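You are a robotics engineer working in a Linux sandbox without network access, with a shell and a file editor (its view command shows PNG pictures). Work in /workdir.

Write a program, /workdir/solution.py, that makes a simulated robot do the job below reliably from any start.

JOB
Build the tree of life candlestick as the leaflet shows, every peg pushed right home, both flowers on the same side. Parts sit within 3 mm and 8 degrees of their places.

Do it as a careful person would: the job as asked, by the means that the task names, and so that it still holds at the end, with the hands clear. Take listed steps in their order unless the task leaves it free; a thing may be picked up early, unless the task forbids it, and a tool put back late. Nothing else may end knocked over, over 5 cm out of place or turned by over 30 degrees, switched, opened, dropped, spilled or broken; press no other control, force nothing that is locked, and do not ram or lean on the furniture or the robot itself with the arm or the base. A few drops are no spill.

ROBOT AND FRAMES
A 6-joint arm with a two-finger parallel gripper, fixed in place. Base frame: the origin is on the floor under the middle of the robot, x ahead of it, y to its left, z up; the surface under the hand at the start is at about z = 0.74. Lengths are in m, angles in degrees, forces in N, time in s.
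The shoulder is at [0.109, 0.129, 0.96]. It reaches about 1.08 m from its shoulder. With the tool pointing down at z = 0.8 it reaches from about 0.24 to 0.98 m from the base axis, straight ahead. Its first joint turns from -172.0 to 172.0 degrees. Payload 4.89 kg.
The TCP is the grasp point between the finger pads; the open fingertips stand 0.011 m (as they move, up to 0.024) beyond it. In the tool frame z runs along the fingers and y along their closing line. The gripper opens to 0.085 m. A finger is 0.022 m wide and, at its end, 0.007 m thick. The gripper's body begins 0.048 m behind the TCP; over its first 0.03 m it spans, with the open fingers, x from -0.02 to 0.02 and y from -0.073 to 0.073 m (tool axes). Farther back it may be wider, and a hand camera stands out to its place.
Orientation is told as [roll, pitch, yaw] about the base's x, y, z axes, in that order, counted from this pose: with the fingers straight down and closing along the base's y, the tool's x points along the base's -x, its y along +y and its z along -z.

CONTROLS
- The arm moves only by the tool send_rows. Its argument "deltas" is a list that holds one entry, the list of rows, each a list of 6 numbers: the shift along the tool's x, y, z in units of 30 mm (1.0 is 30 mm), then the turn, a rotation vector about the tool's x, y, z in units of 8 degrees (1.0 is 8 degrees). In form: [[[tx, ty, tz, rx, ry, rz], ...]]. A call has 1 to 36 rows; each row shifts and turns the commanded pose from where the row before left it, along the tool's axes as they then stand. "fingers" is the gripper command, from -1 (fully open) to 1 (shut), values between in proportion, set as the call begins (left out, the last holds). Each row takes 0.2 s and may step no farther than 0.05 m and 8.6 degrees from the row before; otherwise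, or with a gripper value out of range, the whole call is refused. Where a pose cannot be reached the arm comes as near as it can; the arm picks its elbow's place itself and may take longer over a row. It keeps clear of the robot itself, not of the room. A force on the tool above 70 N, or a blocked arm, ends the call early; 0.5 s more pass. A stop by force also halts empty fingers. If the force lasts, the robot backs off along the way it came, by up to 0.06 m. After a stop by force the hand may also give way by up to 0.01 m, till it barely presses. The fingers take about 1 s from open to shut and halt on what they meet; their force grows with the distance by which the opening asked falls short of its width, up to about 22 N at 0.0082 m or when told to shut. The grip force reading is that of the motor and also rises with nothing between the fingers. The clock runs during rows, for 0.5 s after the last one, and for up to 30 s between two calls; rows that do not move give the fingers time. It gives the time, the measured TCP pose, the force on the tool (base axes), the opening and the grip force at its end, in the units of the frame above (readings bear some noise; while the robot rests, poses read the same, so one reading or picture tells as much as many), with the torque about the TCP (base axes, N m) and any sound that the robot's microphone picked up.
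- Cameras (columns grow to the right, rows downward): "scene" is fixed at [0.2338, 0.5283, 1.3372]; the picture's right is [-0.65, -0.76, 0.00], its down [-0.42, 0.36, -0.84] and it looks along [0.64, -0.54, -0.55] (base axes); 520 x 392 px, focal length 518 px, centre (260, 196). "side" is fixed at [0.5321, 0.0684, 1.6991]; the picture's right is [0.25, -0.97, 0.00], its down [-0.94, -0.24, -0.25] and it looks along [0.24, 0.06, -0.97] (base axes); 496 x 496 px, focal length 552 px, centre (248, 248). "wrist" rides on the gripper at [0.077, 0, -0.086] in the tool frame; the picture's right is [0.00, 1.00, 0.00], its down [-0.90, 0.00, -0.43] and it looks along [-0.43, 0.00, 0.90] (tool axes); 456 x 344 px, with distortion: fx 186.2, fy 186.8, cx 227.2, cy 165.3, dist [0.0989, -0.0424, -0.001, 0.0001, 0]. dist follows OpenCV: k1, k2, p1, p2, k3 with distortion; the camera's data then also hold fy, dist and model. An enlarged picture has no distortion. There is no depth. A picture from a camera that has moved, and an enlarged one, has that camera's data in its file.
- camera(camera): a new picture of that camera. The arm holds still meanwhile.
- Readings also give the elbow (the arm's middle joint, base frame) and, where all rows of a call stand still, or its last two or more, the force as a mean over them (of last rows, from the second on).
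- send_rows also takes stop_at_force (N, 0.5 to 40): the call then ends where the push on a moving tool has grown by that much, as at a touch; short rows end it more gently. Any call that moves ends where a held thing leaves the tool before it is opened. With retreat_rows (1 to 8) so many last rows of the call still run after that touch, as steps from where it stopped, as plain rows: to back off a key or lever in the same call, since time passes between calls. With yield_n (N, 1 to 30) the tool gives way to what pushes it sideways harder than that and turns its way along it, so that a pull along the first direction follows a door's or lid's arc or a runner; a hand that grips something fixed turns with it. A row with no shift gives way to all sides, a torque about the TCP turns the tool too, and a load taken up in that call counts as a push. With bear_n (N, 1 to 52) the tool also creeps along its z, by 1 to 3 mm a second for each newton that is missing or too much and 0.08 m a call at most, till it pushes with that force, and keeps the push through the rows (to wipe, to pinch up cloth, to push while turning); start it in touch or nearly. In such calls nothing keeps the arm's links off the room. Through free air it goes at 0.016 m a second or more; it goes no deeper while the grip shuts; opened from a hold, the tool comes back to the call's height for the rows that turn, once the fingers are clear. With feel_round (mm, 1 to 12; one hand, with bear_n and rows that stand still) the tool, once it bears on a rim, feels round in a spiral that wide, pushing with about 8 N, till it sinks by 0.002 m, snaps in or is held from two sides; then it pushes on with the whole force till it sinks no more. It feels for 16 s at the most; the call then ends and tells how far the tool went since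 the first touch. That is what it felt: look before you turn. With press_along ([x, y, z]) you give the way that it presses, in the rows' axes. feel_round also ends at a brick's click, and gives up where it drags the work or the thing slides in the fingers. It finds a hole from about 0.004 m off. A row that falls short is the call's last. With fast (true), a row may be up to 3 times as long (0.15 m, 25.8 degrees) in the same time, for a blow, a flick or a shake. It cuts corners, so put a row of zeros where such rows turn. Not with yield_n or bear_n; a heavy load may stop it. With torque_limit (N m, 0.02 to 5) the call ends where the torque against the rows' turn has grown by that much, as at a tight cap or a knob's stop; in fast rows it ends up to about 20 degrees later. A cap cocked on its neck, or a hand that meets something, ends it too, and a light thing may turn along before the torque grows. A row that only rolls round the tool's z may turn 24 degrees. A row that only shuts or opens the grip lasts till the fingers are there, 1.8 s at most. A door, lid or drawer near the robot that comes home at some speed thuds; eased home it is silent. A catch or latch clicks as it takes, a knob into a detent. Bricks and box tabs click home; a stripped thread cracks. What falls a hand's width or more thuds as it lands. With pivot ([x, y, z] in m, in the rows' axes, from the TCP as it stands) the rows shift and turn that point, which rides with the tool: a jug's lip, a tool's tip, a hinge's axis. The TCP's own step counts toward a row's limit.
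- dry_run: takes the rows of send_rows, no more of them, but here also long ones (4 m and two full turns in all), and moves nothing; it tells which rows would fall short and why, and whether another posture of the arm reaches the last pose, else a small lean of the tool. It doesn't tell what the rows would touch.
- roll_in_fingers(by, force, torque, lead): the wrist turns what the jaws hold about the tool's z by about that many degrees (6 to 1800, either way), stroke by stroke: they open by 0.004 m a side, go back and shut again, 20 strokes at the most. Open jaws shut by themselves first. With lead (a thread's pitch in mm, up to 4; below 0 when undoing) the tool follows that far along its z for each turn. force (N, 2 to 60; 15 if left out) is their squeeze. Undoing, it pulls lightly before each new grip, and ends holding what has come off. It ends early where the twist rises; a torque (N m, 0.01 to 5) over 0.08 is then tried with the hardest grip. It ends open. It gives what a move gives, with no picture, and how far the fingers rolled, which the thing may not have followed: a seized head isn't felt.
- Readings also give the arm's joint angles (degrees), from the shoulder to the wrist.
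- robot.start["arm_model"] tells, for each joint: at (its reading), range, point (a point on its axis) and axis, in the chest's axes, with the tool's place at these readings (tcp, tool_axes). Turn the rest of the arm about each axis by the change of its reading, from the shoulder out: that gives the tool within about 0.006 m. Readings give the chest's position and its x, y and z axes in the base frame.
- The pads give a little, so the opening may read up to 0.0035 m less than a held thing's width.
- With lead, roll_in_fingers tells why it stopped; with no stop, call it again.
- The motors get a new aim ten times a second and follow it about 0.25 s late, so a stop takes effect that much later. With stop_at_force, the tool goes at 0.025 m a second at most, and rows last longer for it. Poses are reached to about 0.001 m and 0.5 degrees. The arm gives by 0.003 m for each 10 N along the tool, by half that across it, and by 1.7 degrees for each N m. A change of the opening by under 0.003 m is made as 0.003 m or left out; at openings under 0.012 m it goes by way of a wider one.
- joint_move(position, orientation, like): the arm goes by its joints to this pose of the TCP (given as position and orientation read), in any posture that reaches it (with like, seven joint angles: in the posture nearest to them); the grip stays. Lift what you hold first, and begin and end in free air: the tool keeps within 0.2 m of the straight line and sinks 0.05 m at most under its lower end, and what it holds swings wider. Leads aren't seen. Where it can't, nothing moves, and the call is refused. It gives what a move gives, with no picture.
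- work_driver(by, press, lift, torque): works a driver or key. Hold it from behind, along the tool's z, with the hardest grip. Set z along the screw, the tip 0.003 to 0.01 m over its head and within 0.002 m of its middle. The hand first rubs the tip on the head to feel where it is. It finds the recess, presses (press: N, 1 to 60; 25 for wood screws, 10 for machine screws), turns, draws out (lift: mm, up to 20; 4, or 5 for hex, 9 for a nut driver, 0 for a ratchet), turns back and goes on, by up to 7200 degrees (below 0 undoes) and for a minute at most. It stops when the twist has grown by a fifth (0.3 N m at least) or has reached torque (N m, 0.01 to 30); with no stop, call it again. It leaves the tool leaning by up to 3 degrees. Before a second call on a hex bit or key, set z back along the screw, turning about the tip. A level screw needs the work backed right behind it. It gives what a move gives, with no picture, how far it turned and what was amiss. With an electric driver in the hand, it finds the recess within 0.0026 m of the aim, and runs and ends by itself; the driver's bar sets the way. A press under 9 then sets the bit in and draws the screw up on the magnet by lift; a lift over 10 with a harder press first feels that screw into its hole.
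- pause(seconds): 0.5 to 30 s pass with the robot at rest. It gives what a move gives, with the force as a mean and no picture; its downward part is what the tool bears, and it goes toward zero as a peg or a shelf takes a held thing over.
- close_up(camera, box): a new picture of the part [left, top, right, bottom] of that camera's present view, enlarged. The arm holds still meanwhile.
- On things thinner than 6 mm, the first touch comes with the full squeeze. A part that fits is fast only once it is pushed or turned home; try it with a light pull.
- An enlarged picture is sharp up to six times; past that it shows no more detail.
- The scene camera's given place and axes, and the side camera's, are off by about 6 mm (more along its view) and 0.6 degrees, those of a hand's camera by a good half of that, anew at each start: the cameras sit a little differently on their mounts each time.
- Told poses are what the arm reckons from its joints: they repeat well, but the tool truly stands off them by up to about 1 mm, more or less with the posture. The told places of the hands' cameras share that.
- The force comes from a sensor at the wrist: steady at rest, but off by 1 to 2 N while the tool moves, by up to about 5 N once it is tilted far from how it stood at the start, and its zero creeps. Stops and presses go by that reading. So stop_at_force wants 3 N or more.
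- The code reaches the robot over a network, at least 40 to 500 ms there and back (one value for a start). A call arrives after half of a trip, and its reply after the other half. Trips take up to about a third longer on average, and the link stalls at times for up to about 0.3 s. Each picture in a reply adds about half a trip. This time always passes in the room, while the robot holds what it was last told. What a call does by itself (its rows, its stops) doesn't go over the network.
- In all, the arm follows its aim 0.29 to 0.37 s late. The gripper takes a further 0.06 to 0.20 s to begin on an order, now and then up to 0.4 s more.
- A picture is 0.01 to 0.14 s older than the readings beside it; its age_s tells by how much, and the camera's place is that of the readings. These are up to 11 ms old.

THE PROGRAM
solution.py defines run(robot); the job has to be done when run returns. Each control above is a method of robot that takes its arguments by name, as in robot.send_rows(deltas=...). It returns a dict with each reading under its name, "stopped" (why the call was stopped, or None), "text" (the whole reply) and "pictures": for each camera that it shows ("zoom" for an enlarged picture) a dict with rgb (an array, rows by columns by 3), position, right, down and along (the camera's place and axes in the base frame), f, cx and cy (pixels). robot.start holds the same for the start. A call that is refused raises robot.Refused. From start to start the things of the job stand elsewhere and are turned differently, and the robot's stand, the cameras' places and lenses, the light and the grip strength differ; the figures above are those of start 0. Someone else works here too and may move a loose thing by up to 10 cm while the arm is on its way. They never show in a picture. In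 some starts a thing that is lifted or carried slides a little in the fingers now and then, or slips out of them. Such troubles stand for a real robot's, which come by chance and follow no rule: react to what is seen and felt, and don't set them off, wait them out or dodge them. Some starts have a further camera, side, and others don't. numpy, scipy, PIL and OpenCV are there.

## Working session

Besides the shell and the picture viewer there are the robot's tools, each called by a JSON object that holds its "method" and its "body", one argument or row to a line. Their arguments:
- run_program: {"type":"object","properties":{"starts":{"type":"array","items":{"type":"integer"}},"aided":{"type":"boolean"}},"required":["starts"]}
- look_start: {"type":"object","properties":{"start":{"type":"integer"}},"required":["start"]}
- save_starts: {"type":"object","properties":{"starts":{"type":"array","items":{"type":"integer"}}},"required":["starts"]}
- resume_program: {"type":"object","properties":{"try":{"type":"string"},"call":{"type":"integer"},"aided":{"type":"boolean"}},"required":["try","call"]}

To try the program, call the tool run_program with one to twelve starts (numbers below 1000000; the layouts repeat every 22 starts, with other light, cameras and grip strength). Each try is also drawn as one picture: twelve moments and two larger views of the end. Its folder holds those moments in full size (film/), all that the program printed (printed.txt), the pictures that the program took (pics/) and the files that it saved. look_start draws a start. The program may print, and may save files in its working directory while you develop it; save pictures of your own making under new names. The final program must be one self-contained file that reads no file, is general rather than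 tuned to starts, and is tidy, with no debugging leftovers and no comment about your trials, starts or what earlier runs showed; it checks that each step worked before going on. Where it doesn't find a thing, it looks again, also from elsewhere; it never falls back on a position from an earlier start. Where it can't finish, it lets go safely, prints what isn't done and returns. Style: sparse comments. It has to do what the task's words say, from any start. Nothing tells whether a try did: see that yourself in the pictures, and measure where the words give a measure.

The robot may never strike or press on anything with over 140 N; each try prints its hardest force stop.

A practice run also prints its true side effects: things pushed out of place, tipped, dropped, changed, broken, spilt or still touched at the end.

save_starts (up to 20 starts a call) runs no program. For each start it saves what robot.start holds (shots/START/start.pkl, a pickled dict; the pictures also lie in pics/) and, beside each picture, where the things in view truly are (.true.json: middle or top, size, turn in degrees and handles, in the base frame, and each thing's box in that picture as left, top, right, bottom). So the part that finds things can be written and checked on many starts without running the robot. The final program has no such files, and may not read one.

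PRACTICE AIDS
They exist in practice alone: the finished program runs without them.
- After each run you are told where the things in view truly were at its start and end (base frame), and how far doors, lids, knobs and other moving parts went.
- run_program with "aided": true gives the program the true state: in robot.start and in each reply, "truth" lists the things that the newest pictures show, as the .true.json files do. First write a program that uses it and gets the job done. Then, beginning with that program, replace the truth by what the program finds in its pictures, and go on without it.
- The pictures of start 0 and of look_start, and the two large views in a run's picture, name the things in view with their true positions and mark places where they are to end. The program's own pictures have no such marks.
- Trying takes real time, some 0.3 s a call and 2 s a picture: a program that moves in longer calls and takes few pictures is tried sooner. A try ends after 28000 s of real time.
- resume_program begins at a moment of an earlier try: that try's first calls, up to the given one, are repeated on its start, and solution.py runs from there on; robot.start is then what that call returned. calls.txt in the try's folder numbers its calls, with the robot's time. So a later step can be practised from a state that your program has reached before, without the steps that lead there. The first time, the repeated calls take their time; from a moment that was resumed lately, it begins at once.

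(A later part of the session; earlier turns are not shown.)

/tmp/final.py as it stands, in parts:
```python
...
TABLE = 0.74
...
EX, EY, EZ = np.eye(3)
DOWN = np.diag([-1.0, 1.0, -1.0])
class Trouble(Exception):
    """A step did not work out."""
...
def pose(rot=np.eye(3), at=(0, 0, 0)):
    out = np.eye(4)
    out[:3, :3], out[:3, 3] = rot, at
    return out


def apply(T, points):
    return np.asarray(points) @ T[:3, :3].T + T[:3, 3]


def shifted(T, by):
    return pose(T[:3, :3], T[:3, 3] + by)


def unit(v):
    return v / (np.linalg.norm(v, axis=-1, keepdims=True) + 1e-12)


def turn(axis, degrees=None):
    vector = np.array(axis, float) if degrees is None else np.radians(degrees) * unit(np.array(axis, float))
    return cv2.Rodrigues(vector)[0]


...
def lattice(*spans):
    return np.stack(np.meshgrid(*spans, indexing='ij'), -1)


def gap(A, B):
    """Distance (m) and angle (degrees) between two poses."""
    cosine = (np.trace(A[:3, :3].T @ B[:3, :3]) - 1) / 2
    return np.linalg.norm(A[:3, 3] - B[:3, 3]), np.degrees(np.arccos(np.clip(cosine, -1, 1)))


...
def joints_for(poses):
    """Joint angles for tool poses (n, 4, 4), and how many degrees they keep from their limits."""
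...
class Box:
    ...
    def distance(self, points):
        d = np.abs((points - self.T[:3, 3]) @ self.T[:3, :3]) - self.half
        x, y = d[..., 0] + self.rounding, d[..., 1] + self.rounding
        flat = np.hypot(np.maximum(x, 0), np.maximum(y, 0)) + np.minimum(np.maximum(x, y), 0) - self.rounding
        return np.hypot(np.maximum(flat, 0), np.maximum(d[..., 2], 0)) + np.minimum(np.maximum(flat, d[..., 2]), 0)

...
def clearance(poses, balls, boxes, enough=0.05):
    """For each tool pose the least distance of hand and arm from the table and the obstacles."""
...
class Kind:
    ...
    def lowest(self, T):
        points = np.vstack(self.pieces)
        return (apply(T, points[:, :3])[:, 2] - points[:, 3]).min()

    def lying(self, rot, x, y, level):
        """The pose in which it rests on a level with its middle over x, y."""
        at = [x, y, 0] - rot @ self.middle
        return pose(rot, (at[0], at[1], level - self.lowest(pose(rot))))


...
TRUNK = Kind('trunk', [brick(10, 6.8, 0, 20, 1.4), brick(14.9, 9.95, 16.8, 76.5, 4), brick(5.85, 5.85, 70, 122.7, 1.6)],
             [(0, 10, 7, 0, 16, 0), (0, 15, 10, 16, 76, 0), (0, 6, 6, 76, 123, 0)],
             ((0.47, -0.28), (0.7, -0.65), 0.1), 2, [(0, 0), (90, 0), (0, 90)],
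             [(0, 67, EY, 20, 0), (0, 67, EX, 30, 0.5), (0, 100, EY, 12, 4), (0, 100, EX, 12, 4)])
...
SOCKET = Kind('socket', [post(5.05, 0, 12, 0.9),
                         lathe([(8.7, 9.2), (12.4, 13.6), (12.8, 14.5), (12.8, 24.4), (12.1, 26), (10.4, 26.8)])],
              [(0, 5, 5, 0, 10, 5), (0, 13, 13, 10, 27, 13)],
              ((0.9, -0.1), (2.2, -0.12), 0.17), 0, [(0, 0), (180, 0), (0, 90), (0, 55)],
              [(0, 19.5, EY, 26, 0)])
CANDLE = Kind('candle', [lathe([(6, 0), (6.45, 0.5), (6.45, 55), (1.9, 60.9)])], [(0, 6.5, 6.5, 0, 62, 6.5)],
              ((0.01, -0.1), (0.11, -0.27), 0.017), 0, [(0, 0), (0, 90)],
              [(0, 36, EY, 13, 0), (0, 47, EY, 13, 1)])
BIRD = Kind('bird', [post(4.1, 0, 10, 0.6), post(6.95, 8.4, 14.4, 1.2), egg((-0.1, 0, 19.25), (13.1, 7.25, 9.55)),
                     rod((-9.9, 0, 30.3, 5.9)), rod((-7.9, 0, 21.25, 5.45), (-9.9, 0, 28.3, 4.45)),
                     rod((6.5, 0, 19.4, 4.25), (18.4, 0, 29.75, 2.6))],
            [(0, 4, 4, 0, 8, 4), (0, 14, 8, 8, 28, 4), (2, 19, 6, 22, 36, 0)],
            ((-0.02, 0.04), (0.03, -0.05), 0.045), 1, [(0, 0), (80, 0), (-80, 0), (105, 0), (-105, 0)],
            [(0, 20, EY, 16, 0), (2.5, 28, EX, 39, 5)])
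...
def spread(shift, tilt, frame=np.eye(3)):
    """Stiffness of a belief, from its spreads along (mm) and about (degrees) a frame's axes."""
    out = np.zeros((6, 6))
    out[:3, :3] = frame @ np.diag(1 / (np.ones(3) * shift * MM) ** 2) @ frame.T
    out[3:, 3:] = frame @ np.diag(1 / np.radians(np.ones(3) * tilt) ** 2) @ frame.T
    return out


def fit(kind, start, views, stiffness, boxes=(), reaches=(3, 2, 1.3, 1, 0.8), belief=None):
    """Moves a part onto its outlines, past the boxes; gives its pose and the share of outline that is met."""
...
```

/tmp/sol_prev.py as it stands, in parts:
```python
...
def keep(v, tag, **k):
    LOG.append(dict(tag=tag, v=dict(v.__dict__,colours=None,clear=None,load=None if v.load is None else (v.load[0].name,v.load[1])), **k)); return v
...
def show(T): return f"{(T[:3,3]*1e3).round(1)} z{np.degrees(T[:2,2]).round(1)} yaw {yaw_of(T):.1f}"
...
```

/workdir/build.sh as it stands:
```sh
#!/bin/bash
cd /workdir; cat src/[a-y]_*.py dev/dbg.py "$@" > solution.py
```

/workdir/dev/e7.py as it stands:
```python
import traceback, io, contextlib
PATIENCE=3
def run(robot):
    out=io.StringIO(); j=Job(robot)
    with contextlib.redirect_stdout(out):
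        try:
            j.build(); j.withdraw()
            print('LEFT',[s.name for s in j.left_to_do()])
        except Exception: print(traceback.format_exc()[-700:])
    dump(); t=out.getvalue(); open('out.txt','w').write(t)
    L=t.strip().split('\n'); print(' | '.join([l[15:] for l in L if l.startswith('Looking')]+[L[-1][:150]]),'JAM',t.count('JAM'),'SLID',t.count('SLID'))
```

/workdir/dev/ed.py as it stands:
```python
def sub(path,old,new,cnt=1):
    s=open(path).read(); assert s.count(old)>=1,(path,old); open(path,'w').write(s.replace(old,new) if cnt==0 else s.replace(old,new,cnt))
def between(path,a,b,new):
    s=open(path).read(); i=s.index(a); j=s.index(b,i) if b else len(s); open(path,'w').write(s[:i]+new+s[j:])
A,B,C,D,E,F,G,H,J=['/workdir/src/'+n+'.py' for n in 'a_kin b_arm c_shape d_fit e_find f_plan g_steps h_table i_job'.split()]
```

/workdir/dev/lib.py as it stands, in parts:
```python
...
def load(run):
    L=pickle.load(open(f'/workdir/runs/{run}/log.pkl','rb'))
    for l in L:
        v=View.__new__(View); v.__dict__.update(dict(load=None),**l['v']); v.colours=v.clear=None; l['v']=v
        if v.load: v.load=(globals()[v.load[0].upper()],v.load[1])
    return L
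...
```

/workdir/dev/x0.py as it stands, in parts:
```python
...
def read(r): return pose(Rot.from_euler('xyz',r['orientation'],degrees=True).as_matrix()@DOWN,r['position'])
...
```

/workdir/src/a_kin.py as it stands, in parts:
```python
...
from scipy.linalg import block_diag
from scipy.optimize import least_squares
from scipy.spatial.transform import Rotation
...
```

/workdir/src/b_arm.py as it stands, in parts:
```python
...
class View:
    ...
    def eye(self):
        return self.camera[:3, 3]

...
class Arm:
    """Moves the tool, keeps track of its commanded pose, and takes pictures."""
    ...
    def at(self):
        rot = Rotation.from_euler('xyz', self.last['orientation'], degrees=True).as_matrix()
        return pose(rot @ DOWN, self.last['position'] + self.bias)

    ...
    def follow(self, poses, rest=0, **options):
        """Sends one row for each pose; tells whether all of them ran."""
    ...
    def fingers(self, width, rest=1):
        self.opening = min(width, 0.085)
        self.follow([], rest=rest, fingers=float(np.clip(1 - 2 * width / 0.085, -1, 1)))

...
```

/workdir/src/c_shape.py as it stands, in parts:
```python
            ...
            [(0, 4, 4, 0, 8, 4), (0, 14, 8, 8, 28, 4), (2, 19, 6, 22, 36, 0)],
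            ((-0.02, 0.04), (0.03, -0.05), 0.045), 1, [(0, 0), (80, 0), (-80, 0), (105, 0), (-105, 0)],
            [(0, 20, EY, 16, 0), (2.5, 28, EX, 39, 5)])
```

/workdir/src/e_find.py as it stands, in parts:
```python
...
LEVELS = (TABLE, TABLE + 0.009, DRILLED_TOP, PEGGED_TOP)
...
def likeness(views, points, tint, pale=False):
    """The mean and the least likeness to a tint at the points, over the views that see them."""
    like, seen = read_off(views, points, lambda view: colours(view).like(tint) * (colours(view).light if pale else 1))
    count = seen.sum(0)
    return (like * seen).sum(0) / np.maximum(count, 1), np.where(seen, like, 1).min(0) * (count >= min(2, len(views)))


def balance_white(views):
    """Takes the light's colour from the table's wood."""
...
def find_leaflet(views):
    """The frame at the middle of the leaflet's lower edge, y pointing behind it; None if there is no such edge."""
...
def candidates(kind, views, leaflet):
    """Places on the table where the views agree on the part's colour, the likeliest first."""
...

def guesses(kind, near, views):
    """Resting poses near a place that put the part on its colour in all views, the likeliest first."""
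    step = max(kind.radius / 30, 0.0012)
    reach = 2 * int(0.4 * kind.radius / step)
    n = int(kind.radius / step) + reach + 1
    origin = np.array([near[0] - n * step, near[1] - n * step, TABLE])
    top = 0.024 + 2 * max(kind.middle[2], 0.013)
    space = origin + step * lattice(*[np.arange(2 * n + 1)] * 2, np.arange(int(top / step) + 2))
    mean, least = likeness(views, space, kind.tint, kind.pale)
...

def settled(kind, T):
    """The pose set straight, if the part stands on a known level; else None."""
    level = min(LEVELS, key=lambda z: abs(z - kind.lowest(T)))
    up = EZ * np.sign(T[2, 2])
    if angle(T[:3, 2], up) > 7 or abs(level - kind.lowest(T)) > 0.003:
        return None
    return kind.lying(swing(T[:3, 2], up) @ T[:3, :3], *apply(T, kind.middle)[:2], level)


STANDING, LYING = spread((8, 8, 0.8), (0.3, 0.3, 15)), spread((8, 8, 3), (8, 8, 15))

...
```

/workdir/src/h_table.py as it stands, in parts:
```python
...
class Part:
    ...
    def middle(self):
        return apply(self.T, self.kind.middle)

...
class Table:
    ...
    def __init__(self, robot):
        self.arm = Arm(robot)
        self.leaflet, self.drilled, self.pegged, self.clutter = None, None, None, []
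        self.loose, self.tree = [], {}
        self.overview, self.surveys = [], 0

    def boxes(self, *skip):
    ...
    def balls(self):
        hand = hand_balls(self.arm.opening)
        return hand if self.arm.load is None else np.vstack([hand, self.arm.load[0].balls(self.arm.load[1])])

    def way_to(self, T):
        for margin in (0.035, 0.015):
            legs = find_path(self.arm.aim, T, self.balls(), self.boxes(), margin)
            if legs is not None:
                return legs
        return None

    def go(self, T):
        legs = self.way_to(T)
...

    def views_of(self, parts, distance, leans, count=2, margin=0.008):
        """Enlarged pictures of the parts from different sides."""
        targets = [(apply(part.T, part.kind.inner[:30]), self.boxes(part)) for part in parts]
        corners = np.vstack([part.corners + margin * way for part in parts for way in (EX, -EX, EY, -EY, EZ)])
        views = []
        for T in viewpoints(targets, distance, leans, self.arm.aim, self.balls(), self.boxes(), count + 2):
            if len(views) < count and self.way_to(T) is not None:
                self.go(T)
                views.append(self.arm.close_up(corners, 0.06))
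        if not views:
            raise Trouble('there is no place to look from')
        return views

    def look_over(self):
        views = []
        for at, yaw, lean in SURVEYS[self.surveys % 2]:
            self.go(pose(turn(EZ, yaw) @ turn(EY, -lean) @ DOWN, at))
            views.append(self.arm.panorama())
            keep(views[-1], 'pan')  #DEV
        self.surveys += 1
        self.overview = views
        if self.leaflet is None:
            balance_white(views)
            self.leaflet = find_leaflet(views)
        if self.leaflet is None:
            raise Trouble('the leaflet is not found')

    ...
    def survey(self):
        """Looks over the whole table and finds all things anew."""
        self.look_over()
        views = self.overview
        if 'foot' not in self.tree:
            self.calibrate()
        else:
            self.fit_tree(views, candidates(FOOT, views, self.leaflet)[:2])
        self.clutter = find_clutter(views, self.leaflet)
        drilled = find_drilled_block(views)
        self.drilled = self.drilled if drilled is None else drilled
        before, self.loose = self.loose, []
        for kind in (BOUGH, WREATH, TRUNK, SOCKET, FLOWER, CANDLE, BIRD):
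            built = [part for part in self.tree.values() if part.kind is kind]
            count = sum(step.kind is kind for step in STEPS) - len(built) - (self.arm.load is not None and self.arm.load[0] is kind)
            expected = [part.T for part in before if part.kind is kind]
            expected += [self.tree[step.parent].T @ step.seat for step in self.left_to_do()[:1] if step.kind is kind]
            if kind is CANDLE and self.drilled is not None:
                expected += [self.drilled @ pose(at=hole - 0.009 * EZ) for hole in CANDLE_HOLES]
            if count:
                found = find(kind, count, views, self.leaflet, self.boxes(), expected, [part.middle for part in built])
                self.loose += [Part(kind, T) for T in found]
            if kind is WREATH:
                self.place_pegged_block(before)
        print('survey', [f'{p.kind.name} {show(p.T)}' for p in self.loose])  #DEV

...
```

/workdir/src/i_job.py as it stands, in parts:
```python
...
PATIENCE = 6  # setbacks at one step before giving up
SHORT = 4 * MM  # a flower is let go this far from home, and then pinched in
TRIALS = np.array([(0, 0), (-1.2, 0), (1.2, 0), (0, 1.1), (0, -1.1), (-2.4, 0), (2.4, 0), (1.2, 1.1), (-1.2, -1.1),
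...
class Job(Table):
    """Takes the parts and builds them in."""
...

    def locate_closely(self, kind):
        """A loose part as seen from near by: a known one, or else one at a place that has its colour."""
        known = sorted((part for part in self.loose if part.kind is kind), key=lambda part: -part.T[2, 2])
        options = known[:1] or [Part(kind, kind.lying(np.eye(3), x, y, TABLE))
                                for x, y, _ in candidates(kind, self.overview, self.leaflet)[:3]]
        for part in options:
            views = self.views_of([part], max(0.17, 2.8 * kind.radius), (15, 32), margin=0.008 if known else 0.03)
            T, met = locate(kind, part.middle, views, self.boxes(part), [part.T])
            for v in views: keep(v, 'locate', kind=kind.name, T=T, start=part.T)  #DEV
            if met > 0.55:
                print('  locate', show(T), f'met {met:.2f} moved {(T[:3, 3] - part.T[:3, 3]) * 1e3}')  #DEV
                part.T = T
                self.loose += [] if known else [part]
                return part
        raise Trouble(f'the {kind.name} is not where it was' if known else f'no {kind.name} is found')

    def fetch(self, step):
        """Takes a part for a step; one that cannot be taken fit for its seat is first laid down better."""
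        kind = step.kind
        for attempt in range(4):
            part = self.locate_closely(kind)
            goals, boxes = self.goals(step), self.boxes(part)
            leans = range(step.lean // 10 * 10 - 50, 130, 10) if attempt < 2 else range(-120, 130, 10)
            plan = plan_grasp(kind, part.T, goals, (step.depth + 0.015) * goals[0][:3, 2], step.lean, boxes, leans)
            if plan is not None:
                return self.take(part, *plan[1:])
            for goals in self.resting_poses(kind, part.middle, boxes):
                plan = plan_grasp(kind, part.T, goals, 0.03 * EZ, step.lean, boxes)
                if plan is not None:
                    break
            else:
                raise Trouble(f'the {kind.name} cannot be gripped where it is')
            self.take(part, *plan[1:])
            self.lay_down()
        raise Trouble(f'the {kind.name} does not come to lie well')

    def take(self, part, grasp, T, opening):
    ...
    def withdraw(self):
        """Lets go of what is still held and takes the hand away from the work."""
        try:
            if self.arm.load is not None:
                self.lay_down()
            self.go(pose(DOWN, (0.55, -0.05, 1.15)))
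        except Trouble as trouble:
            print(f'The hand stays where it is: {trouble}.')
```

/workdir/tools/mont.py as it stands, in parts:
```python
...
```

```bash
cd /workdir && cat > /tmp/e.py <<'EOF'
exec(open('/workdir/dev/ed.py').read())
between(E,"def guesses(","def settled(",'''class Blob:
    """The space round a place, filled with how much all views show a part's colour there."""

    def __init__(self, kind, near, views):
        self.kind, self.near, self.step = kind, near, max(kind.radius / 30, 0.0012)
        reach = 2 * int(0.4 * kind.radius / self.step)
        n, top = int(kind.radius / self.step) + reach + 1, 0.024 + 2 * max(kind.middle[2], 0.013)
        self.origin = np.array([near[0] - n * self.step, near[1] - n * self.step, TABLE])
        space = self.origin + self.step * lattice(*[np.arange(2 * n + 1)] * 2, np.arange(int(top / self.step) + 2))
        self.volume = np.mean(likeness(views, space, kind.tint, kind.pale), 0)
        self.shifts = lattice(*[np.arange(-reach, reach + 1, 2)] * 2, [0]).reshape(-1, 3)

    def placings(self, rest, count):
        """The few best places and yaws for one way of lying, as (score, pose)."""
        kind, options = self.kind, []
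        strides = np.array(self.volume.strides) // self.volume.itemsize
        for yaw in np.arange(0, 360 if abs(rest[2, 2]) < 0.99 else 360 / kind.fold if kind.fold else 1, 12):
            T = kind.lying(turn(EZ, yaw) @ rest, *self.near[:2], TABLE)
            for lift in np.outer(np.array(LEVELS) - TABLE, EZ):
                cells = ((apply(T, kind.inner) + lift - self.origin) / self.step).round().astype(int)
                scores = self.volume.ravel().take(cells @ strides + (self.shifts @ strides)[:, None], mode='clip').mean(1)
                options.append((scores.max() - 0.02 * lift.any(), shifted(T, self.step * self.shifts[scores.argmax()] + lift)))
        chosen = []
        for score, T in sorted(options, key=lambda o: -o[0]):
            if len(chosen) < count and all(gap(T, other)[1] > 50 or gap(T, other)[0] > 0.008 for _, other in chosen):
                chosen.append((score, T))
        return chosen

    def resting(self):
        """The likeliest poses in which the part lies freely."""
        found = sorted((o for rest in self.kind.rests for o in self.placings(rest, 3)), key=lambda o: -o[0])
        return [T for score, T in found[:9] if score > max(0.3, found[0][0] - 0.17)]

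    def leaning(self, T):
        """A pose shifted and tilted at will till the part fills the colour best."""
        dice = np.random.default_rng(0)
        for size in np.geomspace(1, 0.12, 14):
            moves = dice.normal(size=(200, 6)) * size * (np.arange(200) > 0)[:, None]
            turns, shifts = Rotation.from_rotvec(0.22 * moves[:, :3]).as_matrix(), 0.1 * self.kind.radius * moves[:, 3:]
            centre = apply(T, self.kind.middle)
            points = (apply(T, self.kind.inner) - centre) @ turns.transpose(0, 2, 1) + (centre + shifts)[:, None]
            k = map_coordinates(self.volume, ((points - self.origin) / self.step).T, order=1).mean(0).argmax()
            T = pose(turns[k], centre + shifts[k]) @ pose(at=-centre) @ T
        return T

    def odd(self):
        """Poses for a part that leans on something or has come to rest in an unusual way."""
        yield from map(self.leaning, self.resting())
        if self.kind.radius < 0.035:
            for polar in range(20, 180, 20):
                for around in np.arange(0, 360, 34 / np.sin(np.radians(polar))) if self.kind is BIRD else [0]:
                    yield from (T for score, T in self.placings(turn(EY, polar) @ turn(EZ, around), 1) if score > 0.3)


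''')
between(E,"STANDING, LYING","XXXX" and None,'''STANDING, LYING = spread((8, 8, 0.8), (0.3, 0.3, 15)), spread((8, 8, 3), (10, 10, 15))


def locate(kind, near, views, boxes, starts=(), thorough=False):
    """The pose near a place that fits the views best, and how well."""
    def judged(T):
        T, met = fit(kind, T, views, LYING, boxes, (4, 3, 2, 1.3, 1, 0.8))
        straight = settled(kind, T)
        if straight is not None:
            straight, other = fit(kind, straight, views, STANDING, boxes, (1.5, 1, 0.8))
            if other > met - 0.06:
                T, met = straight, other + 0.02
        met *= min(1, 0.5 + likeness(views, apply(T, kind.inner), kind.tint, kind.pale)[0].mean() / 1.3)
        under = apply(T, kind.middle) * [1, 1, 0] + (TABLE + 0.005) * EZ
        sunken = kind.lowest(T) < (under[2] if any(box.distance(under) < -0.003 for box in boxes) else TABLE - 0.004)
        return T, met + 0.05 * (T[2, 2] > 0.99) - 0.2 * sunken

    blob, best = Blob(kind, near, views), (None, 0.0)
    for options, enough in ((list(starts) + blob.resting(), 1.02), (blob.odd() if thorough else [], 0.82)):
        for T in options if best[1] < enough else []:
            best = max(best, judged(T), key=lambda result: result[1])
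            if best[1] > 1.02:
                break
    return best


def near_any(point, places, within):
    return any(np.linalg.norm((point - place)[:2]) < within for place in places)


def find(kind, count, views, leaflet, boxes, expected=(), taken=(), doubted=()):
    """The poses of up to so many parts of a kind: looked for first where expected, and not at the taken points."""
    found, searched = [], 0
    options = [(apply(T, kind.middle), [T]) for T in expected]
    for near, starts in options + [(near, []) for near in candidates(kind, views, leaflet)[:count + 6]]:
        known = list(taken) + [apply(T, kind.middle) for _, T in found]
        if sum(met > 0.8 for met, _ in found) >= count or near_any(near, known, 0.012):
            continue
        searched += not starts
        T, met = locate(kind, near, views, boxes, starts, not starts and searched <= count)
        least = 0.85 if near_any(near, doubted, 0.025) else 0.68 if kind.pale and not starts else 0.5
        if met > least and all(np.linalg.norm(place - apply(T, kind.middle)) > 0.012 for place in known):
            found.append((met + 0.2 * len(starts), T))
    return [T for _, T in sorted(found, key=lambda f: -f[0])[:count]]
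''')
sub(A,"from scipy.optimize","from scipy.ndimage import map_coordinates\nfrom scipy.optimize")
sub(C,"[(0, 0), (80, 0), (-80, 0), (105, 0), (-105, 0)]","[(0, 0), (85, 0), (-85, 0), (0, -63)]")
sub(H,"for margin in (0.035, 0.015):","for margin in (0.035, 0.015, 0.006):")
sub(H,"""    def views_of(""",'''    def get_clear(self):
        """Draws the hand out of a tight place by the roomiest straight way."""
        aim = self.arm.aim
        ways = [between(aim, shifted(aim, 0.12 * unit(way)), 12) for way in (-aim[:3, 2], *lattice(*[(-0.8, 0, 0.8)] * 2, [1]).reshape(-1, 3))]
        self.arm.follow(max(ways, key=lambda way: clearance(way, self.balls(), self.boxes()).sum() + min(0, joints_for(way)[1].min())),
                        stop_at_force=8)

    def views_of(''')
sub(H,"""            self.go(pose(turn(EZ, yaw) @ turn(EY, -lean) @ DOWN, at))
""","""            T = pose(turn(EZ, yaw) @ turn(EY, -lean) @ DOWN, at)
            if self.way_to(T) is None:
                self.get_clear()
            self.go(T)
""")
sub(H,"self.loose, self.tree = [], {}","self.loose, self.tree, self.doubted = [], {}, []")
sub(H,"""                found = find(kind, count, views, self.leaflet, self.boxes(), expected, [part.middle for part in built])
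""","""                found = find(kind, count, views, self.leaflet, self.boxes(), expected, [part.middle for part in built],
                             [part.middle for part in self.doubted if part.kind is kind])
""")
between(J,"    def locate_closely","    def fetch",'''    def locate_closely(self, kind):
        """A loose part as seen from near by: a known one, or else one at a place that has its colour."""
        known = sorted((part for part in self.loose if part.kind is kind), key=lambda part: -part.T[2, 2])
        tried = [part.middle for part in self.doubted + list(self.tree.values()) if part.kind is kind]
        places = [] if known else sorted(candidates(kind, self.overview, self.leaflet), key=lambda at: near_any(at, tried, 0.025))
        for part in known[:1] + [Part(kind, kind.lying(np.eye(3), x, y, TABLE)) for x, y, _ in places[:3]]:
            views = self.views_of([part], max(0.17, 2.8 * kind.radius), (15, 32), margin=0.008 if known else max(0.03, kind.radius))
            T, met = locate(kind, part.middle, views, self.boxes(part), [part.T], True)
            for v in views: keep(v, 'locate', kind=kind.name, T=T, start=part.T)  #DEV
            print('  locate', T is None or show(T), f'met {met:.2f}')  #DEV
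            if met > (0.68 if kind.pale else 0.58):
                part.T = T
                self.loose += [] if known else [part]
                return part
            self.doubted.append(part)
        raise Trouble(f'the {kind.name} is not where it was' if known else f'no {kind.name} is found')

''')
sub(J,"""            self.go(pose(DOWN, (0.55, -0.05, 1.15)))
""","""            if self.way_to(AWAY) is None:
                self.get_clear()
            self.go(AWAY)
""")
sub(J,"SHORT = 4","AWAY = pose(DOWN, (0.55, -0.05, 1.15))\nSHORT = 4")
EOF
python3 /tmp/e.py; cat > dev/t_find2.py <<'EOF'
exec(open('/workdir/dev/lib.py').read())
L=load('025_start56'); balance_white([l['v'] for l in L if l['tag']=='pan'][:4]); ims=[]
for a,n in ((16,4),(22,4),(20,2)):
    V=[l['v'] for l in L[a:a+n]]
    for kind,near in ((TRUNK,(.782,.156,.74)),(BIRD,(.826,.212,.74)),(BIRD,(.546,.176,.74)),(BIRD,(.41,.26,.74)),(BIRD,(.848,-.316,.74)),(BIRD,(.49,.076,.74))):
        t=time.time(); T,met=locate(kind,np.array(near),V,[],(),True); print(kind.name,T is None or show(T),round(met,2),round(time.time()-t,1))
    if n==4:
        lf=find_leaflet(V)
        for kind,c in ((TRUNK,1),(BIRD,1),(SOCKET,2),(CANDLE,2)):
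            t=time.time(); print('  find',kind.name,[show(T) for T in find(kind,c,V,lf,[])],round(time.time()-t,1))
EOF
python3 dev/t_find2.py
```

```text
trunk [754.5 171.5 746.9] z[ 51.1 -25.9] yaw 63.2 0.87 0.9
bird [827.3 233.  742.7] z[  3.5 -50.8] yaw 96.4 0.83 0.5
bird [525.1 163.2 752.2] z[50.5 23.4] yaw -65.7 0.56 5.0
bird [398.6 250.9 752.1] z[39.5 41.4] yaw -48.4 0.63 4.4
bird [ 852.6 -310.9  754.2] z[  6.5 -56.2] yaw -169.6 0.42 4.2
bird [490.4  92.3 770.2] z[ 22.9 -36.1] yaw 2.6 0.49 4.7
  find trunk ['[754.5 171.5 746.9] z[ 51.1 -25.9] yaw 63.2'] 0.7
  find bird ['[827.3 233.  742.7] z[  3.5 -50.8] yaw 96.4'] 0.7
  find socket ['[715.4 103.2 765.3] z[0. 0.] yaw -5.4', '[972.3  65.2 739.5] z[ 0. -0.] yaw 2.4'] 0.8
  find candle ['[863.2 -32.8 749.8] z[-4.5 -0.5] yaw -17.2', '[829.8   9.6 748.6] z[-0.1  0. ] yaw -22.8'] 3.8
trunk [753.8 171.5 748.5] z[ 51. -26.] yaw 63.0 0.96 0.9
bird [826.6 233.3 743.5] z[  4.8 -51.8] yaw 96.3 0.87 0.5
bird [549.1 191.8 753.7] z[ -2.6 -48.2] yaw 119.5 0.57 4.7
bird [405.5 249.6 782.5] z[-16.2 -11. ] yaw 53.1 0.69 4.4
bird [ 855.7 -322.   737. ] z[-1.5 -8.6] yaw -76.7 0.47 5.0
bird [493.8  62.5 739.3] z[-18.6  32.5] yaw 27.6 0.54 5.1
  find trunk ['[753.8 171.5 748.5] z[ 51. -26.] yaw 63.0'] 0.8
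  find bird ['[826.6 233.3 743.5] z[  4.8 -51.8] yaw 96.3'] 0.7
  find socket ['[715.3 103.1 765.5] z[0. 0.] yaw 1.4', '[972.   65.  739.3] z[-0.  0.] yaw 5.1'] 0.9
  find candle ['[860.  -33.1 748.1] z[-0.2  0. ] yaw 9.2', '[831.4  10.5 748. ] z[-1.6 -0.5] yaw 7.3'] 3.5
trunk [753.6 171.2 750.7] z[ 51.1 -26. ] yaw 63.1 1.0 0.4
bird [827.5 232.7 744.5] z[  3.4 -51.1] yaw 95.2 0.95 0.3
bird True 0.0 1.1
bird True 0.0 1.0
bird True 0.0 1.0
bird True 0.0 1.0
```

```bash
cd /workdir && cat > dev/e8.py <<'EOF'
# lets go of parts on the way, to exercise the recovery
_follow=Arm.follow; _take=Job.take; _st={'rows':None,'dice':None,'n':0}
def follow(self, poses, rest=0, **o):
    poses=list(poses)
    if self.load is not None and _st['rows'] is not None and len(poses)>3:
        if len(poses)>_st['rows']:
            k=_st['rows']; _st['rows']=None; _follow(self,poses[:k]); print('   DROP',self.load[0].name,show(self.at@self.load[1]))
            name,self.load=self.load[0].name,None; self.fingers(self.opening+.012); raise Trouble(f'the {name} is DROPPED')
        _st['rows']-=len(poses)
    return _follow(self,poses,rest,**o)
def take(self,part,*a):
    if _st['dice'] is None: _st['dice']=np.random.default_rng(int(self.tree['foot'].T[0,3]*1e6))
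    d=_st['dice']; _st['rows']=None
    if d.random()<.42 and _st['n']<4: _st['rows']=int(d.integers(4,34)); _st['n']+=1
    return _take(self,part,*a)
Arm.follow=follow; Job.take=take
EOF
sed -i 's/^PATIENCE=3/PATIENCE=4/' dev/e7.py; ./build.sh dev/e7.py
```

```text
(no output)
```

{"method": "run_program", "body": {
  "starts": [56,61,62,63],
  "aided": true
}}

```text
start 56: the program ran to its end; ended at 1044 s after 598 calls; force stops 0; side effects: none; picture: runs/026_start56/film.png
truly, at the start (base frame, m): candlestick foot middle [0.65, 0.041, 0.755], turned 71.0 degrees; clay trunk middle [0.768, 0.21, 0.802], turned -161.0 degrees; clay bough middle [0.506, 0.163, 0.784], turned 55.0 degrees; clay wreath middle [0.578, 0.165, 0.809], turned 55.0 degrees; clay bird middle [0.818, 0.163, 0.758], turned -80.0 degrees; candle socket middle [0.756, 0.139, 0.753], turned 144.0 degrees; candle middle [0.83, 0.011, 0.78], turned -55.0 degrees; clay flower middle [0.675, -0.086, 0.749], turned -143.0 degrees; candle socket middle [0.972, 0.065, 0.753], turned 162.0 degrees; candle middle [0.86, -0.032, 0.78], turned -55.0 degrees; clay flower middle [0.926, -0.045, 0.754], turned 132.0 degrees; drilled painting block middle [0.786, -0.052, 0.749], turned -55.0 degrees
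truly, at the end (base frame, m): candlestick foot middle [0.651, 0.041, 0.755], turned 71.0 degrees; clay trunk middle [0.65, 0.041, 0.814], turned 70.0 degrees; clay bough middle [0.65, 0.042, 0.852], turned 69.0 degrees; clay wreath middle [0.651, 0.042, 0.903], turned 70.0 degrees; clay bird middle [0.65, 0.04, 0.959], turned -109.0 degrees; candle socket middle [0.627, -0.019, 0.876], turned 105.0 degrees; candle middle [0.673, 0.103, 0.91], turned -102.0 degrees; clay flower middle [0.631, 0.011, 0.844], turned -95.0 degrees; candle socket middle [0.673, 0.103, 0.876], turned 5.0 degrees; candle middle [0.627, -0.019, 0.91], turned -90.0 degrees; clay flower middle [0.656, 0.079, 0.844], turned -112.0 degrees; pegged painting block middle [0.531, 0.146, 0.756], turned -35.0 degrees
truly, parts that move: brown mailer right inner wall turns from 90 (shut) to 0 (open) degrees: 0 at the start, 0 to 0 on the way, 0 at the end; brown mailer right wall top turns from 90 (shut) to 0 (open) degrees: 0 at the start, 0 to 0 on the way, 0 at the end
LEFT [] JAM 1 SLID 2

start 61: the program ran to its end; ended at 1048 s after 614 calls; force stops 0; side effects: none; picture: runs/026_start61/film.png
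truly, at the start (base frame, m): candlestick foot middle [0.827, 0.015, 0.755], turned -50.0 degrees; clay trunk middle [0.741, -0.067, 0.802], turned 94.0 degrees; clay bough middle [0.698, 0.243, 0.784], turned 28.0 degrees; clay wreath middle [0.762, 0.212, 0.809], turned 28.0 degrees; clay bird middle [0.729, 0.068, 0.758], turned 175.0 degrees; candle socket middle [0.702, -0.133, 0.753], turned -10.0 degrees; candle middle [0.937, -0.034, 0.78], turned -48.0 degrees; clay flower middle [0.781, -0.182, 0.754], turned 54.0 degrees; candle socket middle [0.917, 0.051, 0.753], turned -142.0 degrees; candle middle [0.972, -0.073, 0.78], turned -48.0 degrees; clay flower middle [0.95, -0.15, 0.754], turned 121.0 degrees; brown mailer right inner wall middle [0.427, 0.287, 0.741], turned to 0.0 degrees (shut 90.0, open 0.0); incense packet middle [0.477, 0.187, 0.749], turned 41.0 degrees; brown mailer right wall top middle [0.403, 0.311, 0.741], turned to 0.0 degrees (shut 90.0, open 0.0); clay ash dish middle [0.552, 0.262, 0.748], turned -45.0 degrees; brown mailer right outer wall middle [0.378, 0.336, 0.741], turned to -0.0 degrees (shut 90.0, open 0.0)
truly, at the end (base frame, m): candlestick foot middle [0.827, 0.015, 0.755], turned -50.0 degrees; clay trunk middle [0.827, 0.015, 0.814], turned 131.0 degrees; clay bough middle [0.827, 0.015, 0.852], turned 131.0 degrees; clay wreath middle [0.827, 0.015, 0.903], turned 131.0 degrees; clay bird middle [0.828, 0.014, 0.959], turned -49.0 degrees; candle socket middle [0.87, -0.034, 0.876], turned 96.0 degrees; candle middle [0.87, -0.034, 0.91], turned 47.0 degrees; clay flower middle [0.798, 0.037, 0.844], turned 147.0 degrees; candle socket middle [0.783, 0.064, 0.876], turned -131.0 degrees; candle middle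 [0.783, 0.064, 0.91], turned -140.0 degrees; clay flower middle [0.845, -0.017, 0.844], turned -64.0 degrees
truly, parts that move: brown mailer right inner wall turns from 90 (shut) to 0 (open) degrees: 0 at the start, 0 to 0 on the way, 0 at the end; brown mailer right wall top turns from 90 (shut) to 0 (open) degrees: 0 at the start, 0 to 0 on the way, 0 at the end; brown mailer right outer wall turns from 90 (shut) to 0 (open) degrees: -0 at the start, -0 to -0 on the way, -0 at the end
LEFT [] JAM 0 SLID 0

start 62: the program ran to its end; ended at 1070 s after 586 calls; force stops 0; side effects: none; picture: runs/026_start62/film.png
truly, at the start (base frame, m): candlestick foot middle [0.783, 0.177, 0.755], turned -121.0 degrees; clay trunk middle [0.549, 0.296, 0.802], turned 136.0 degrees; clay bough middle [0.588, 0.235, 0.784], turned 49.0 degrees; clay wreath middle [0.66, 0.229, 0.809], turned 49.0 degrees; clay bird middle [0.699, 0.051, 0.758], turned 81.0 degrees; candle socket middle [0.484, 0.152, 0.753], turned -39.0 degrees; candle middle [0.909, 0.067, 0.78], turned -40.0 degrees; clay flower middle [0.664, 0.004, 0.754], turned 52.0 degrees; candle socket middle [0.615, 0.026, 0.753], turned -173.0 degrees; candle middle [0.949, 0.034, 0.78], turned -40.0 degrees; clay flower middle [0.771, -0.104, 0.754], turned -172.0 degrees
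truly, at the end (base frame, m): candlestick foot middle [0.782, 0.177, 0.755], turned -121.0 degrees; clay trunk middle [0.782, 0.178, 0.814], turned 59.0 degrees; clay bough middle [0.781, 0.178, 0.852], turned 59.0 degrees; clay wreath middle [0.782, 0.178, 0.903], turned 59.0 degrees; clay bird middle [0.781, 0.176, 0.959], turned -119.0 degrees; candle socket middle [0.747, 0.122, 0.876], turned 163.0 degrees; candle middle [0.815, 0.234, 0.91], turned -151.0 degrees; clay flower middle [0.757, 0.151, 0.844], turned 44.0 degrees; candle socket middle [0.815, 0.234, 0.876], turned 56.0 degrees; candle middle [0.747, 0.121, 0.91], turned -52.0 degrees; clay flower middle [0.794, 0.212, 0.844], turned 74.0 degrees
truly, parts that move: brown mailer right inner wall turns from 90 (shut) to 0 (open) degrees: 0 at the start, 0 to 0 on the way, 0 at the end; brown mailer right wall top turns from 90 (shut) to 0 (open) degrees: 0 at the start, 0 to 0 on the way, 0 at the end
LEFT [] JAM 0 SLID 0

start 63: the program ran to its end; ended at 994 s after 628 calls; force stops 0; side effects: none; picture: runs/026_start63/film.png
truly, at the start (base frame, m): candlestick foot middle [0.913, 0.176, 0.755], turned 143.0 degrees; clay trunk middle [0.776, -0.019, 0.802], turned 150.0 degrees; clay bough middle [0.714, 0.274, 0.784], turned 60.0 degrees; clay wreath middle [0.786, 0.281, 0.809], turned 60.0 degrees; clay bird middle [0.806, 0.02, 0.758], turned -7.0 degrees; candle socket middle [0.871, -0.157, 0.753], turned 19.0 degrees; candle middle [1.015, 0.041, 0.78], turned -45.0 degrees; clay flower middle [0.852, 0.1, 0.754], turned -82.0 degrees; candle socket middle [0.88, -0.013, 0.753], turned -115.0 degrees; candle middle [1.052, 0.004, 0.78], turned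 -45.0 degrees; clay flower middle [0.84, -0.065, 0.754], turned -6.0 degrees; brown mailer right front ear middle [0.382, 0.355, 0.741], turned to -0.0 degrees (shut 90.0, open 0.0); brown mailer right wall top middle [0.474, 0.382, 0.741], turned to 0.0 degrees (shut 90.0, open 0.0); brown mailer right outer wall middle [0.449, 0.407, 0.741], turned to -0.0 degrees (shut 90.0, open 0.0); brown mailer right inner wall middle [0.498, 0.358, 0.741], turned to 0.0 degrees (shut 90.0, open 0.0); brown mailer front wall middle [0.3, 0.435, 0.741], turned to 0.0 degrees (shut 90.0, open 0.0)
truly, at the end (base frame, m): candlestick foot middle [0.914, 0.176, 0.755], turned 143.0 degrees; clay trunk middle [0.914, 0.175, 0.814], turned 143.0 degrees; clay bough middle [0.914, 0.175, 0.852], turned -37.0 degrees; clay wreath middle [0.914, 0.175, 0.903], turned 143.0 degrees; clay bird middle [0.915, 0.174, 0.959], turned -38.0 degrees; candle socket middle [0.967, 0.136, 0.876], turned 75.0 degrees; candle middle [0.968, 0.136, 0.91], turned 4.0 degrees; clay flower middle [0.881, 0.191, 0.844], turned 139.0 degrees; candle socket middle [0.862, 0.215, 0.876], turned -79.0 degrees; candle middle [0.862, 0.215, 0.91], turned -99.0 degrees; clay flower middle [0.939, 0.148, 0.844], turned -36.0 degrees
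truly, parts that move: brown mailer right front ear turns from 90 (shut) to 0 (open) degrees: -0 at the start, -0 to -0 on the way, -0 at the end; brown mailer right wall top turns from 90 (shut) to 0 (open) degrees: 0 at the start, 0 to 0 on the way, 0 at the end; brown mailer right outer wall turns from 90 (shut) to 0 (open) degrees: -0 at the start, -0 to -0 on the way, -0 at the end; brown mailer right inner wall turns from 90 (shut) to 0 (open) degrees: 0 at the start, 0 to 0 on the way, 0 at the end; brown mailer front wall turns from 90 (shut) to 0 (open) degrees: 0 at the start, 0 to 0 on the way, 0 at the end
the flower is not where it was. | LEFT [] JAM 1 SLID 0
```

```bash
cd /workdir && ./build.sh dev/e8.py dev/e7.py
```

```text
(no output)
```

{"method": "run_program", "body": {
  "starts": [45,47,50,52,53],
  "aided": true
}}

```text
start 45: the program ran to its end; ended at 1346 s after 847 calls; force stops 0; side effects: none; picture: runs/027_start45/film.png
truly, at the start (base frame, m): candlestick foot middle [0.803, 0.136, 0.755], turned -110.0 degrees; clay trunk middle [0.71, -0.033, 0.802], turned -30.0 degrees; clay bough middle [0.564, 0.189, 0.784], turned 69.0 degrees; clay wreath middle [0.633, 0.208, 0.809], turned 69.0 degrees; clay bird middle [0.691, 0.098, 0.758], turned 178.0 degrees; candle socket middle [0.663, 0.039, 0.753], turned -144.0 degrees; candle middle [0.96, 0.079, 0.78], turned -33.0 degrees; clay flower middle [0.799, -0.087, 0.754], turned -89.0 degrees; candle socket middle [0.608, -0.06, 0.753], turned 75.0 degrees; candle middle [1.004, 0.051, 0.78], turned -33.0 degrees; clay flower middle [0.704, -0.154, 0.754], turned 54.0 degrees; pegged painting block middle [0.592, 0.178, 0.756], turned -21.0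 degrees; clay ash dish middle [0.516, 0.297, 0.748], turned -45.0 degrees; incense packet middle [0.442, 0.223, 0.749], turned 41.0 degrees; brown mailer right inner wall middle [0.392, 0.322, 0.741], turned to 0.0 degrees (shut 90.0, open 0.0); brown mailer right wall top middle [0.368, 0.347, 0.741], turned to 0.0 degrees (shut 90.0, open 0.0)
truly, at the end (base frame, m): candlestick foot middle [0.803, 0.136, 0.755], turned -110.0 degrees; clay trunk middle [0.802, 0.136, 0.814], turned -110.0 degrees; clay bough middle [0.802, 0.137, 0.852], turned -111.0 degrees; clay wreath middle [0.802, 0.137, 0.903], turned 69.0 degrees; clay bird middle [0.801, 0.135, 0.959], turned -111.0 degrees; candle socket middle [0.826, 0.198, 0.876], turned 163.0 degrees; candle middle [0.779, 0.076, 0.91], turned 10.0 degrees; clay flower middle [0.809, 0.173, 0.844], turned 74.0 degrees; candle socket middle [0.779, 0.076, 0.876], turned -95.0 degrees; candle middle [0.826, 0.197, 0.91], turned 28.0 degrees; clay flower middle [0.783, 0.105, 0.844], turned -96.0 degrees
truly, parts that move: brown mailer right inner wall turns from 90 (shut) to 0 (open) degrees: 0 at the start, 0 to 0 on the way, 0 at the end; brown mailer right wall top turns from 90 (shut) to 0 (open) degrees: 0 at the start, 0 to 0 on the way, 0 at the end
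the bough is DROPPED. | the bough has slipped out. | the bough is DROPPED. | the flower is DROPPED. | the flower is DROPPED. | LEFT [] JAM 0 SLID 3

start 47: the program ran to its end; ended at 1337 s after 813 calls; force stops 0; side effects: none; picture: runs/027_start47/film.png
truly, at the start (base frame, m): candlestick foot middle [0.707, 0.097, 0.755], turned 106.0 degrees; clay trunk middle [0.581, 0.319, 0.802], turned 60.0 degrees; clay bough middle [0.584, 0.227, 0.784], turned 42.0 degrees; clay wreath middle [0.654, 0.213, 0.809], turned 42.0 degrees; clay bird middle [0.698, -0.109, 0.758], turned 28.0 degrees; candle socket middle [0.751, 0.206, 0.753], turned 28.0 degrees; candle middle [0.874, 0.041, 0.78], turned -45.0 degrees; clay flower middle [0.822, 0.056, 0.754], turned -141.0 degrees; candle socket middle [0.603, -0.053, 0.753], turned 167.0 degrees; candle middle [0.911, 0.004, 0.78], turned -45.0 degrees; clay flower middle [0.812, -0.164, 0.754], turned -108.0 degrees; pegged painting block middle [0.604, 0.205, 0.756], turned -48.0 degrees; incense packet middle [0.407, 0.258, 0.749], turned 41.0 degrees; clay ash dish middle [0.481, 0.332, 0.748], turned -45.0 degrees; drilled painting block middle [0.841, -0.028, 0.749], turned -45.0 degrees; brown mailer right inner wall middle [0.356, 0.358, 0.741], turned to 0.0 degrees (shut 90.0, open 0.0)
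truly, at the end (base frame, m): candlestick foot middle [0.707, 0.097, 0.755], turned 106.0 degrees; clay trunk middle [0.706, 0.097, 0.814], turned -74.0 degrees; clay bough middle [0.706, 0.097, 0.852], turned 106.0 degrees; clay wreath middle [0.706, 0.097, 0.903], turned 106.0 degrees; clay bird middle [0.706, 0.095, 0.959], turned -73.0 degrees; candle socket middle [0.688, 0.16, 0.876], turned -135.0 degrees; candle middle [0.723, 0.034, 0.91], turned 32.0 degrees; clay flower middle [0.689, 0.129, 0.844], turned 102.0 degrees; candle socket middle [0.723, 0.034, 0.876], turned 109.0 degrees; candle middle [0.688, 0.16, 0.91], turned 148.0 degrees; clay flower middle [0.709, 0.06, 0.844], turned -63.0 degrees
truly, parts that move: brown mailer right inner wall turns from 90 (shut) to 0 (open) degrees: 0 at the start, 0 to 0 on the way, 0 at the end; brown mailer right wall top turns from 90 (shut) to 0 (open) degrees: 0 at the start, 0 to 0 on the way, 0 at the end
the trunk is DROPPED. | the trunk is DROPPED. | the trunk is DROPPED. | the bough is DROPPED. | the socket is not where it was. | LEFT [] JAM 0 SLID 1

start 50: the program ran to its end; ended at 752 s after 454 calls; force stops 0; side effects: none; picture: runs/027_start50/film.png
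truly, at the start (base frame, m): candlestick foot middle [0.753, -0.061, 0.755], turned -48.0 degrees; clay trunk middle [0.5, -0.025, 0.802], turned -164.0 degrees; clay bough middle [0.671, 0.142, 0.784], turned 33.0 degrees; clay wreath middle [0.738, 0.116, 0.809], turned 33.0 degrees; clay bird middle [0.98, -0.132, 0.758], turned -96.0 degrees; candle socket middle [0.891, -0.032, 0.753], turned -25.0 degrees; candle middle [0.874, -0.1, 0.78], turned -45.0 degrees; clay flower middle [0.808, -0.167, 0.763], turned -45.0 degrees; candle socket middle [0.852, 0.001, 0.753], turned -171.0 degrees; candle middle [0.911, -0.137, 0.78], turned -45.0 degrees; clay flower middle [0.721, -0.262, 0.754], turned -147.0 degrees; drilled painting block middle [0.841, -0.17, 0.749], turned -45.0 degrees
truly, at the end (base frame, m): candlestick foot middle [0.753, -0.061, 0.755], turned -48.0 degrees; clay trunk middle [0.753, -0.06, 0.814], turned -47.0 degrees; clay bough middle [0.752, -0.06, 0.852], turned -48.0 degrees; clay wreath middle [0.596, 0.218, 0.75], turned -173.0 degrees; clay bird middle [0.98, -0.132, 0.758], turned -96.0 degrees; candle socket middle [0.891, -0.032, 0.753], turned -25.0 degrees; candle middle [0.874, -0.1, 0.78], turned -45.0 degrees; clay flower middle [0.723, -0.039, 0.844], turned 128.0 degrees; candle socket middle [0.852, 0.001, 0.753], turned -171.0 degrees; candle middle [0.911, -0.137, 0.78], turned -45.0 degrees; clay flower middle [0.771, -0.092, 0.844], turned -52.0 degrees
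truly, parts that move: brown mailer right inner wall turns from 90 (shut) to 0 (open) degrees: 0 at the start, 0 to 0 on the way, 0 at the end; brown mailer right wall top turns from 90 (shut) to 0 (open) degrees: 0 at the start, 0 to 0 on the way, 0 at the end; brown mailer right lid wing turns from 90 (shut) to 0 (open) degrees: 0 at the start, 0 to 0 on the way, 0 at the end; brown mailer right back ear turns from 90 (shut) to 0 (open) degrees: 0 at the start, 0 to 0 on the way, 0 at the end
the wreath is DROPPED. | the wreath is DROPPED. | the wreath is DROPPED. | the wreath is DROPPED. | LEFT ['wreath', 'left socket', 'right socket', 'left candle', 'right candle', 'bird'] JAM 0 SLID 0

start 52: the program ran to its end; ended at 496 s after 295 calls; force stops 0; side effects: tree bough on the floor; picture: runs/027_start52/film.png
truly, at the start (base frame, m): candlestick foot middle [0.862, 0.034, 0.755], turned -4.0 degrees; clay trunk middle [0.787, -0.132, 0.802], turned 59.0 degrees; clay bough middle [0.614, 0.088, 0.784], turned 40.0 degrees; clay wreath middle [0.683, 0.071, 0.809], turned 40.0 degrees; clay bird middle [0.7, -0.096, 0.758], turned 179.0 degrees; candle socket middle [0.776, 0.149, 0.753], turned -10.0 degrees; candle middle [0.983, -0.07, 0.78], turned -52.0 degrees; clay flower middle [0.757, -0.197, 0.754], turned 145.0 degrees; candle socket middle [0.707, -0.224, 0.753], turned 66.0 degrees; candle middle [1.015, -0.111, 0.78], turned -52.0 degrees; clay flower middle [0.828, -0.232, 0.754], turned -112.0 degrees; pegged painting block middle [0.633, 0.065, 0.756], turned -50.0 degrees; incense packet middle [0.477, 0.117, 0.749], turned 41.0 degrees; clay ash dish middle [0.552, 0.191, 0.748], turned -45.0 degrees
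truly, at the end (base frame, m): candlestick foot middle [0.862, 0.034, 0.755], turned -4.0 degrees; clay trunk middle [0.862, 0.035, 0.814], turned 176.0 degrees; clay bough middle [0.685, -0.354, 0.011], turned -41.0 degrees; clay wreath middle [0.683, 0.071, 0.809], turned 40.0 degrees; clay bird middle [0.7, -0.096, 0.758], turned 179.0 degrees; candle socket middle [0.776, 0.149, 0.753], turned -10.0 degrees; candle middle [0.983, -0.07, 0.78], turned -52.0 degrees; clay flower middle [0.757, -0.197, 0.754], turned 145.0 degrees; candle socket middle [0.707, -0.224, 0.753], turned 66.0 degrees; candle middle [1.015, -0.111, 0.78], turned -52.0 degrees; clay flower middle [0.828, -0.232, 0.754], turned -112.0 degrees; pegged painting block middle [0.633, 0.065, 0.756], turned -50.0 degrees; incense packet middle [0.475, 0.117, 0.749], turned 42.0 degrees
truly, parts that move: brown mailer right inner wall turns from 90 (shut) to 0 (open) degrees: 0 at the start, 0 to 0 on the way, 0 at the end; brown mailer right back ear turns from 90 (shut) to 0 (open) degrees: 0 at the start, 0 to 0 on the way, 0 at the end; brown mailer right lid wing turns from 90 (shut) to 0 (open) degrees: 0 at the start, 0 to 0 on the way, 0 at the end; brown mailer right wall top turns from 90 (shut) to 0 (open) degrees: 0 at the start, 0 to 0 on the way, 0 at the end
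the trunk is DROPPED. | the bough is DROPPED. | the bough is not where it was. | no bough is found. | no bough is found. | LEFT ['bough', 'left flower', 'right flower', 'wreath', 'left socket', 'right socket', 'left candle', 'right candle', 'bird'] JAM 0 SLID 0

start 53: the program ran to its end; ended at 1554 s after 853 calls; force stops 0; side effects: none; picture: runs/027_start53/film.png
truly, at the start (base frame, m): candlestick foot middle [0.726, 0.12, 0.755], turned -90.0 degrees; clay trunk middle [0.847, 0.219, 0.802], turned -180.0 degrees; clay bough middle [0.627, 0.318, 0.784], turned 68.0 degrees; clay wreath middle [0.696, 0.336, 0.809], turned 68.0 degrees; clay bird middle [0.935, 0.26, 0.758], turned -21.0 degrees; candle socket middle [0.951, 0.192, 0.753], turned -154.0 degrees; candle middle [0.945, 0.112, 0.78], turned -45.0 degrees; clay flower middle [0.782, -0.02, 0.754], turned -80.0 degrees; candle socket middle [1.049, 0.156, 0.753], turned -40.0 degrees; candle middle [0.981, 0.075, 0.78], turned -45.0 degrees; clay flower middle [0.832, -0.128, 0.754], turned 88.0 degrees; incense packet middle [0.477, 0.329, 0.749], turned 41.0 degrees; brown mailer right inner wall middle [0.427, 0.428, 0.741], turned to 0.0 degrees (shut 90.0, open 0.0); clay ash dish middle [0.552, 0.403, 0.748], turned -45.0 degrees; brown mailer right wall top middle [0.403, 0.453, 0.741], turned to 0.0 degrees (shut 90.0, open 0.0); brown mailer right outer wall middle [0.378, 0.477, 0.741], turned to -0.0 degrees (shut 90.0, open 0.0)
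truly, at the end (base frame, m): candlestick foot middle [0.726, 0.12, 0.755], turned -90.0 degrees; clay trunk middle [0.726, 0.12, 0.814], turned -89.0 degrees; clay bough middle [0.726, 0.12, 0.852], turned -89.0 degrees; clay wreath middle [0.726, 0.12, 0.903], turned 91.0 degrees; clay bird middle [0.726, 0.119, 0.959], turned -90.0 degrees; candle socket middle [0.727, 0.053, 0.876], turned -102.0 degrees; candle middle [0.724, 0.185, 0.91], turned -73.0 degrees; clay flower middle [0.72, 0.084, 0.844], turned -90.0 degrees; candle socket middle [0.724, 0.185, 0.876], turned -137.0 degrees; candle middle [0.727, 0.053, 0.91], turned 32.0 degrees; clay flower middle [0.718, 0.156, 0.844], turned 76.0 degrees
truly, parts that move: brown mailer right inner wall turns from 90 (shut) to 0 (open) degrees: 0 at the start, 0 to 0 on the way, 0 at the end; brown mailer right wall top turns from 90 (shut) to 0 (open) degrees: 0 at the start, 0 to 0 on the way, 0 at the end; brown mailer right outer wall turns from 90 (shut) to 0 (open) degrees: -0 at the start, -0 to -0 on the way, -0 at the end
the trunk has slipped out. | the trunk is DROPPED. | the trunk is DROPPED. | the bough is DROPPED. | the bough is DROPPED. | LEFT [] JAM 0 SLID 2
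```

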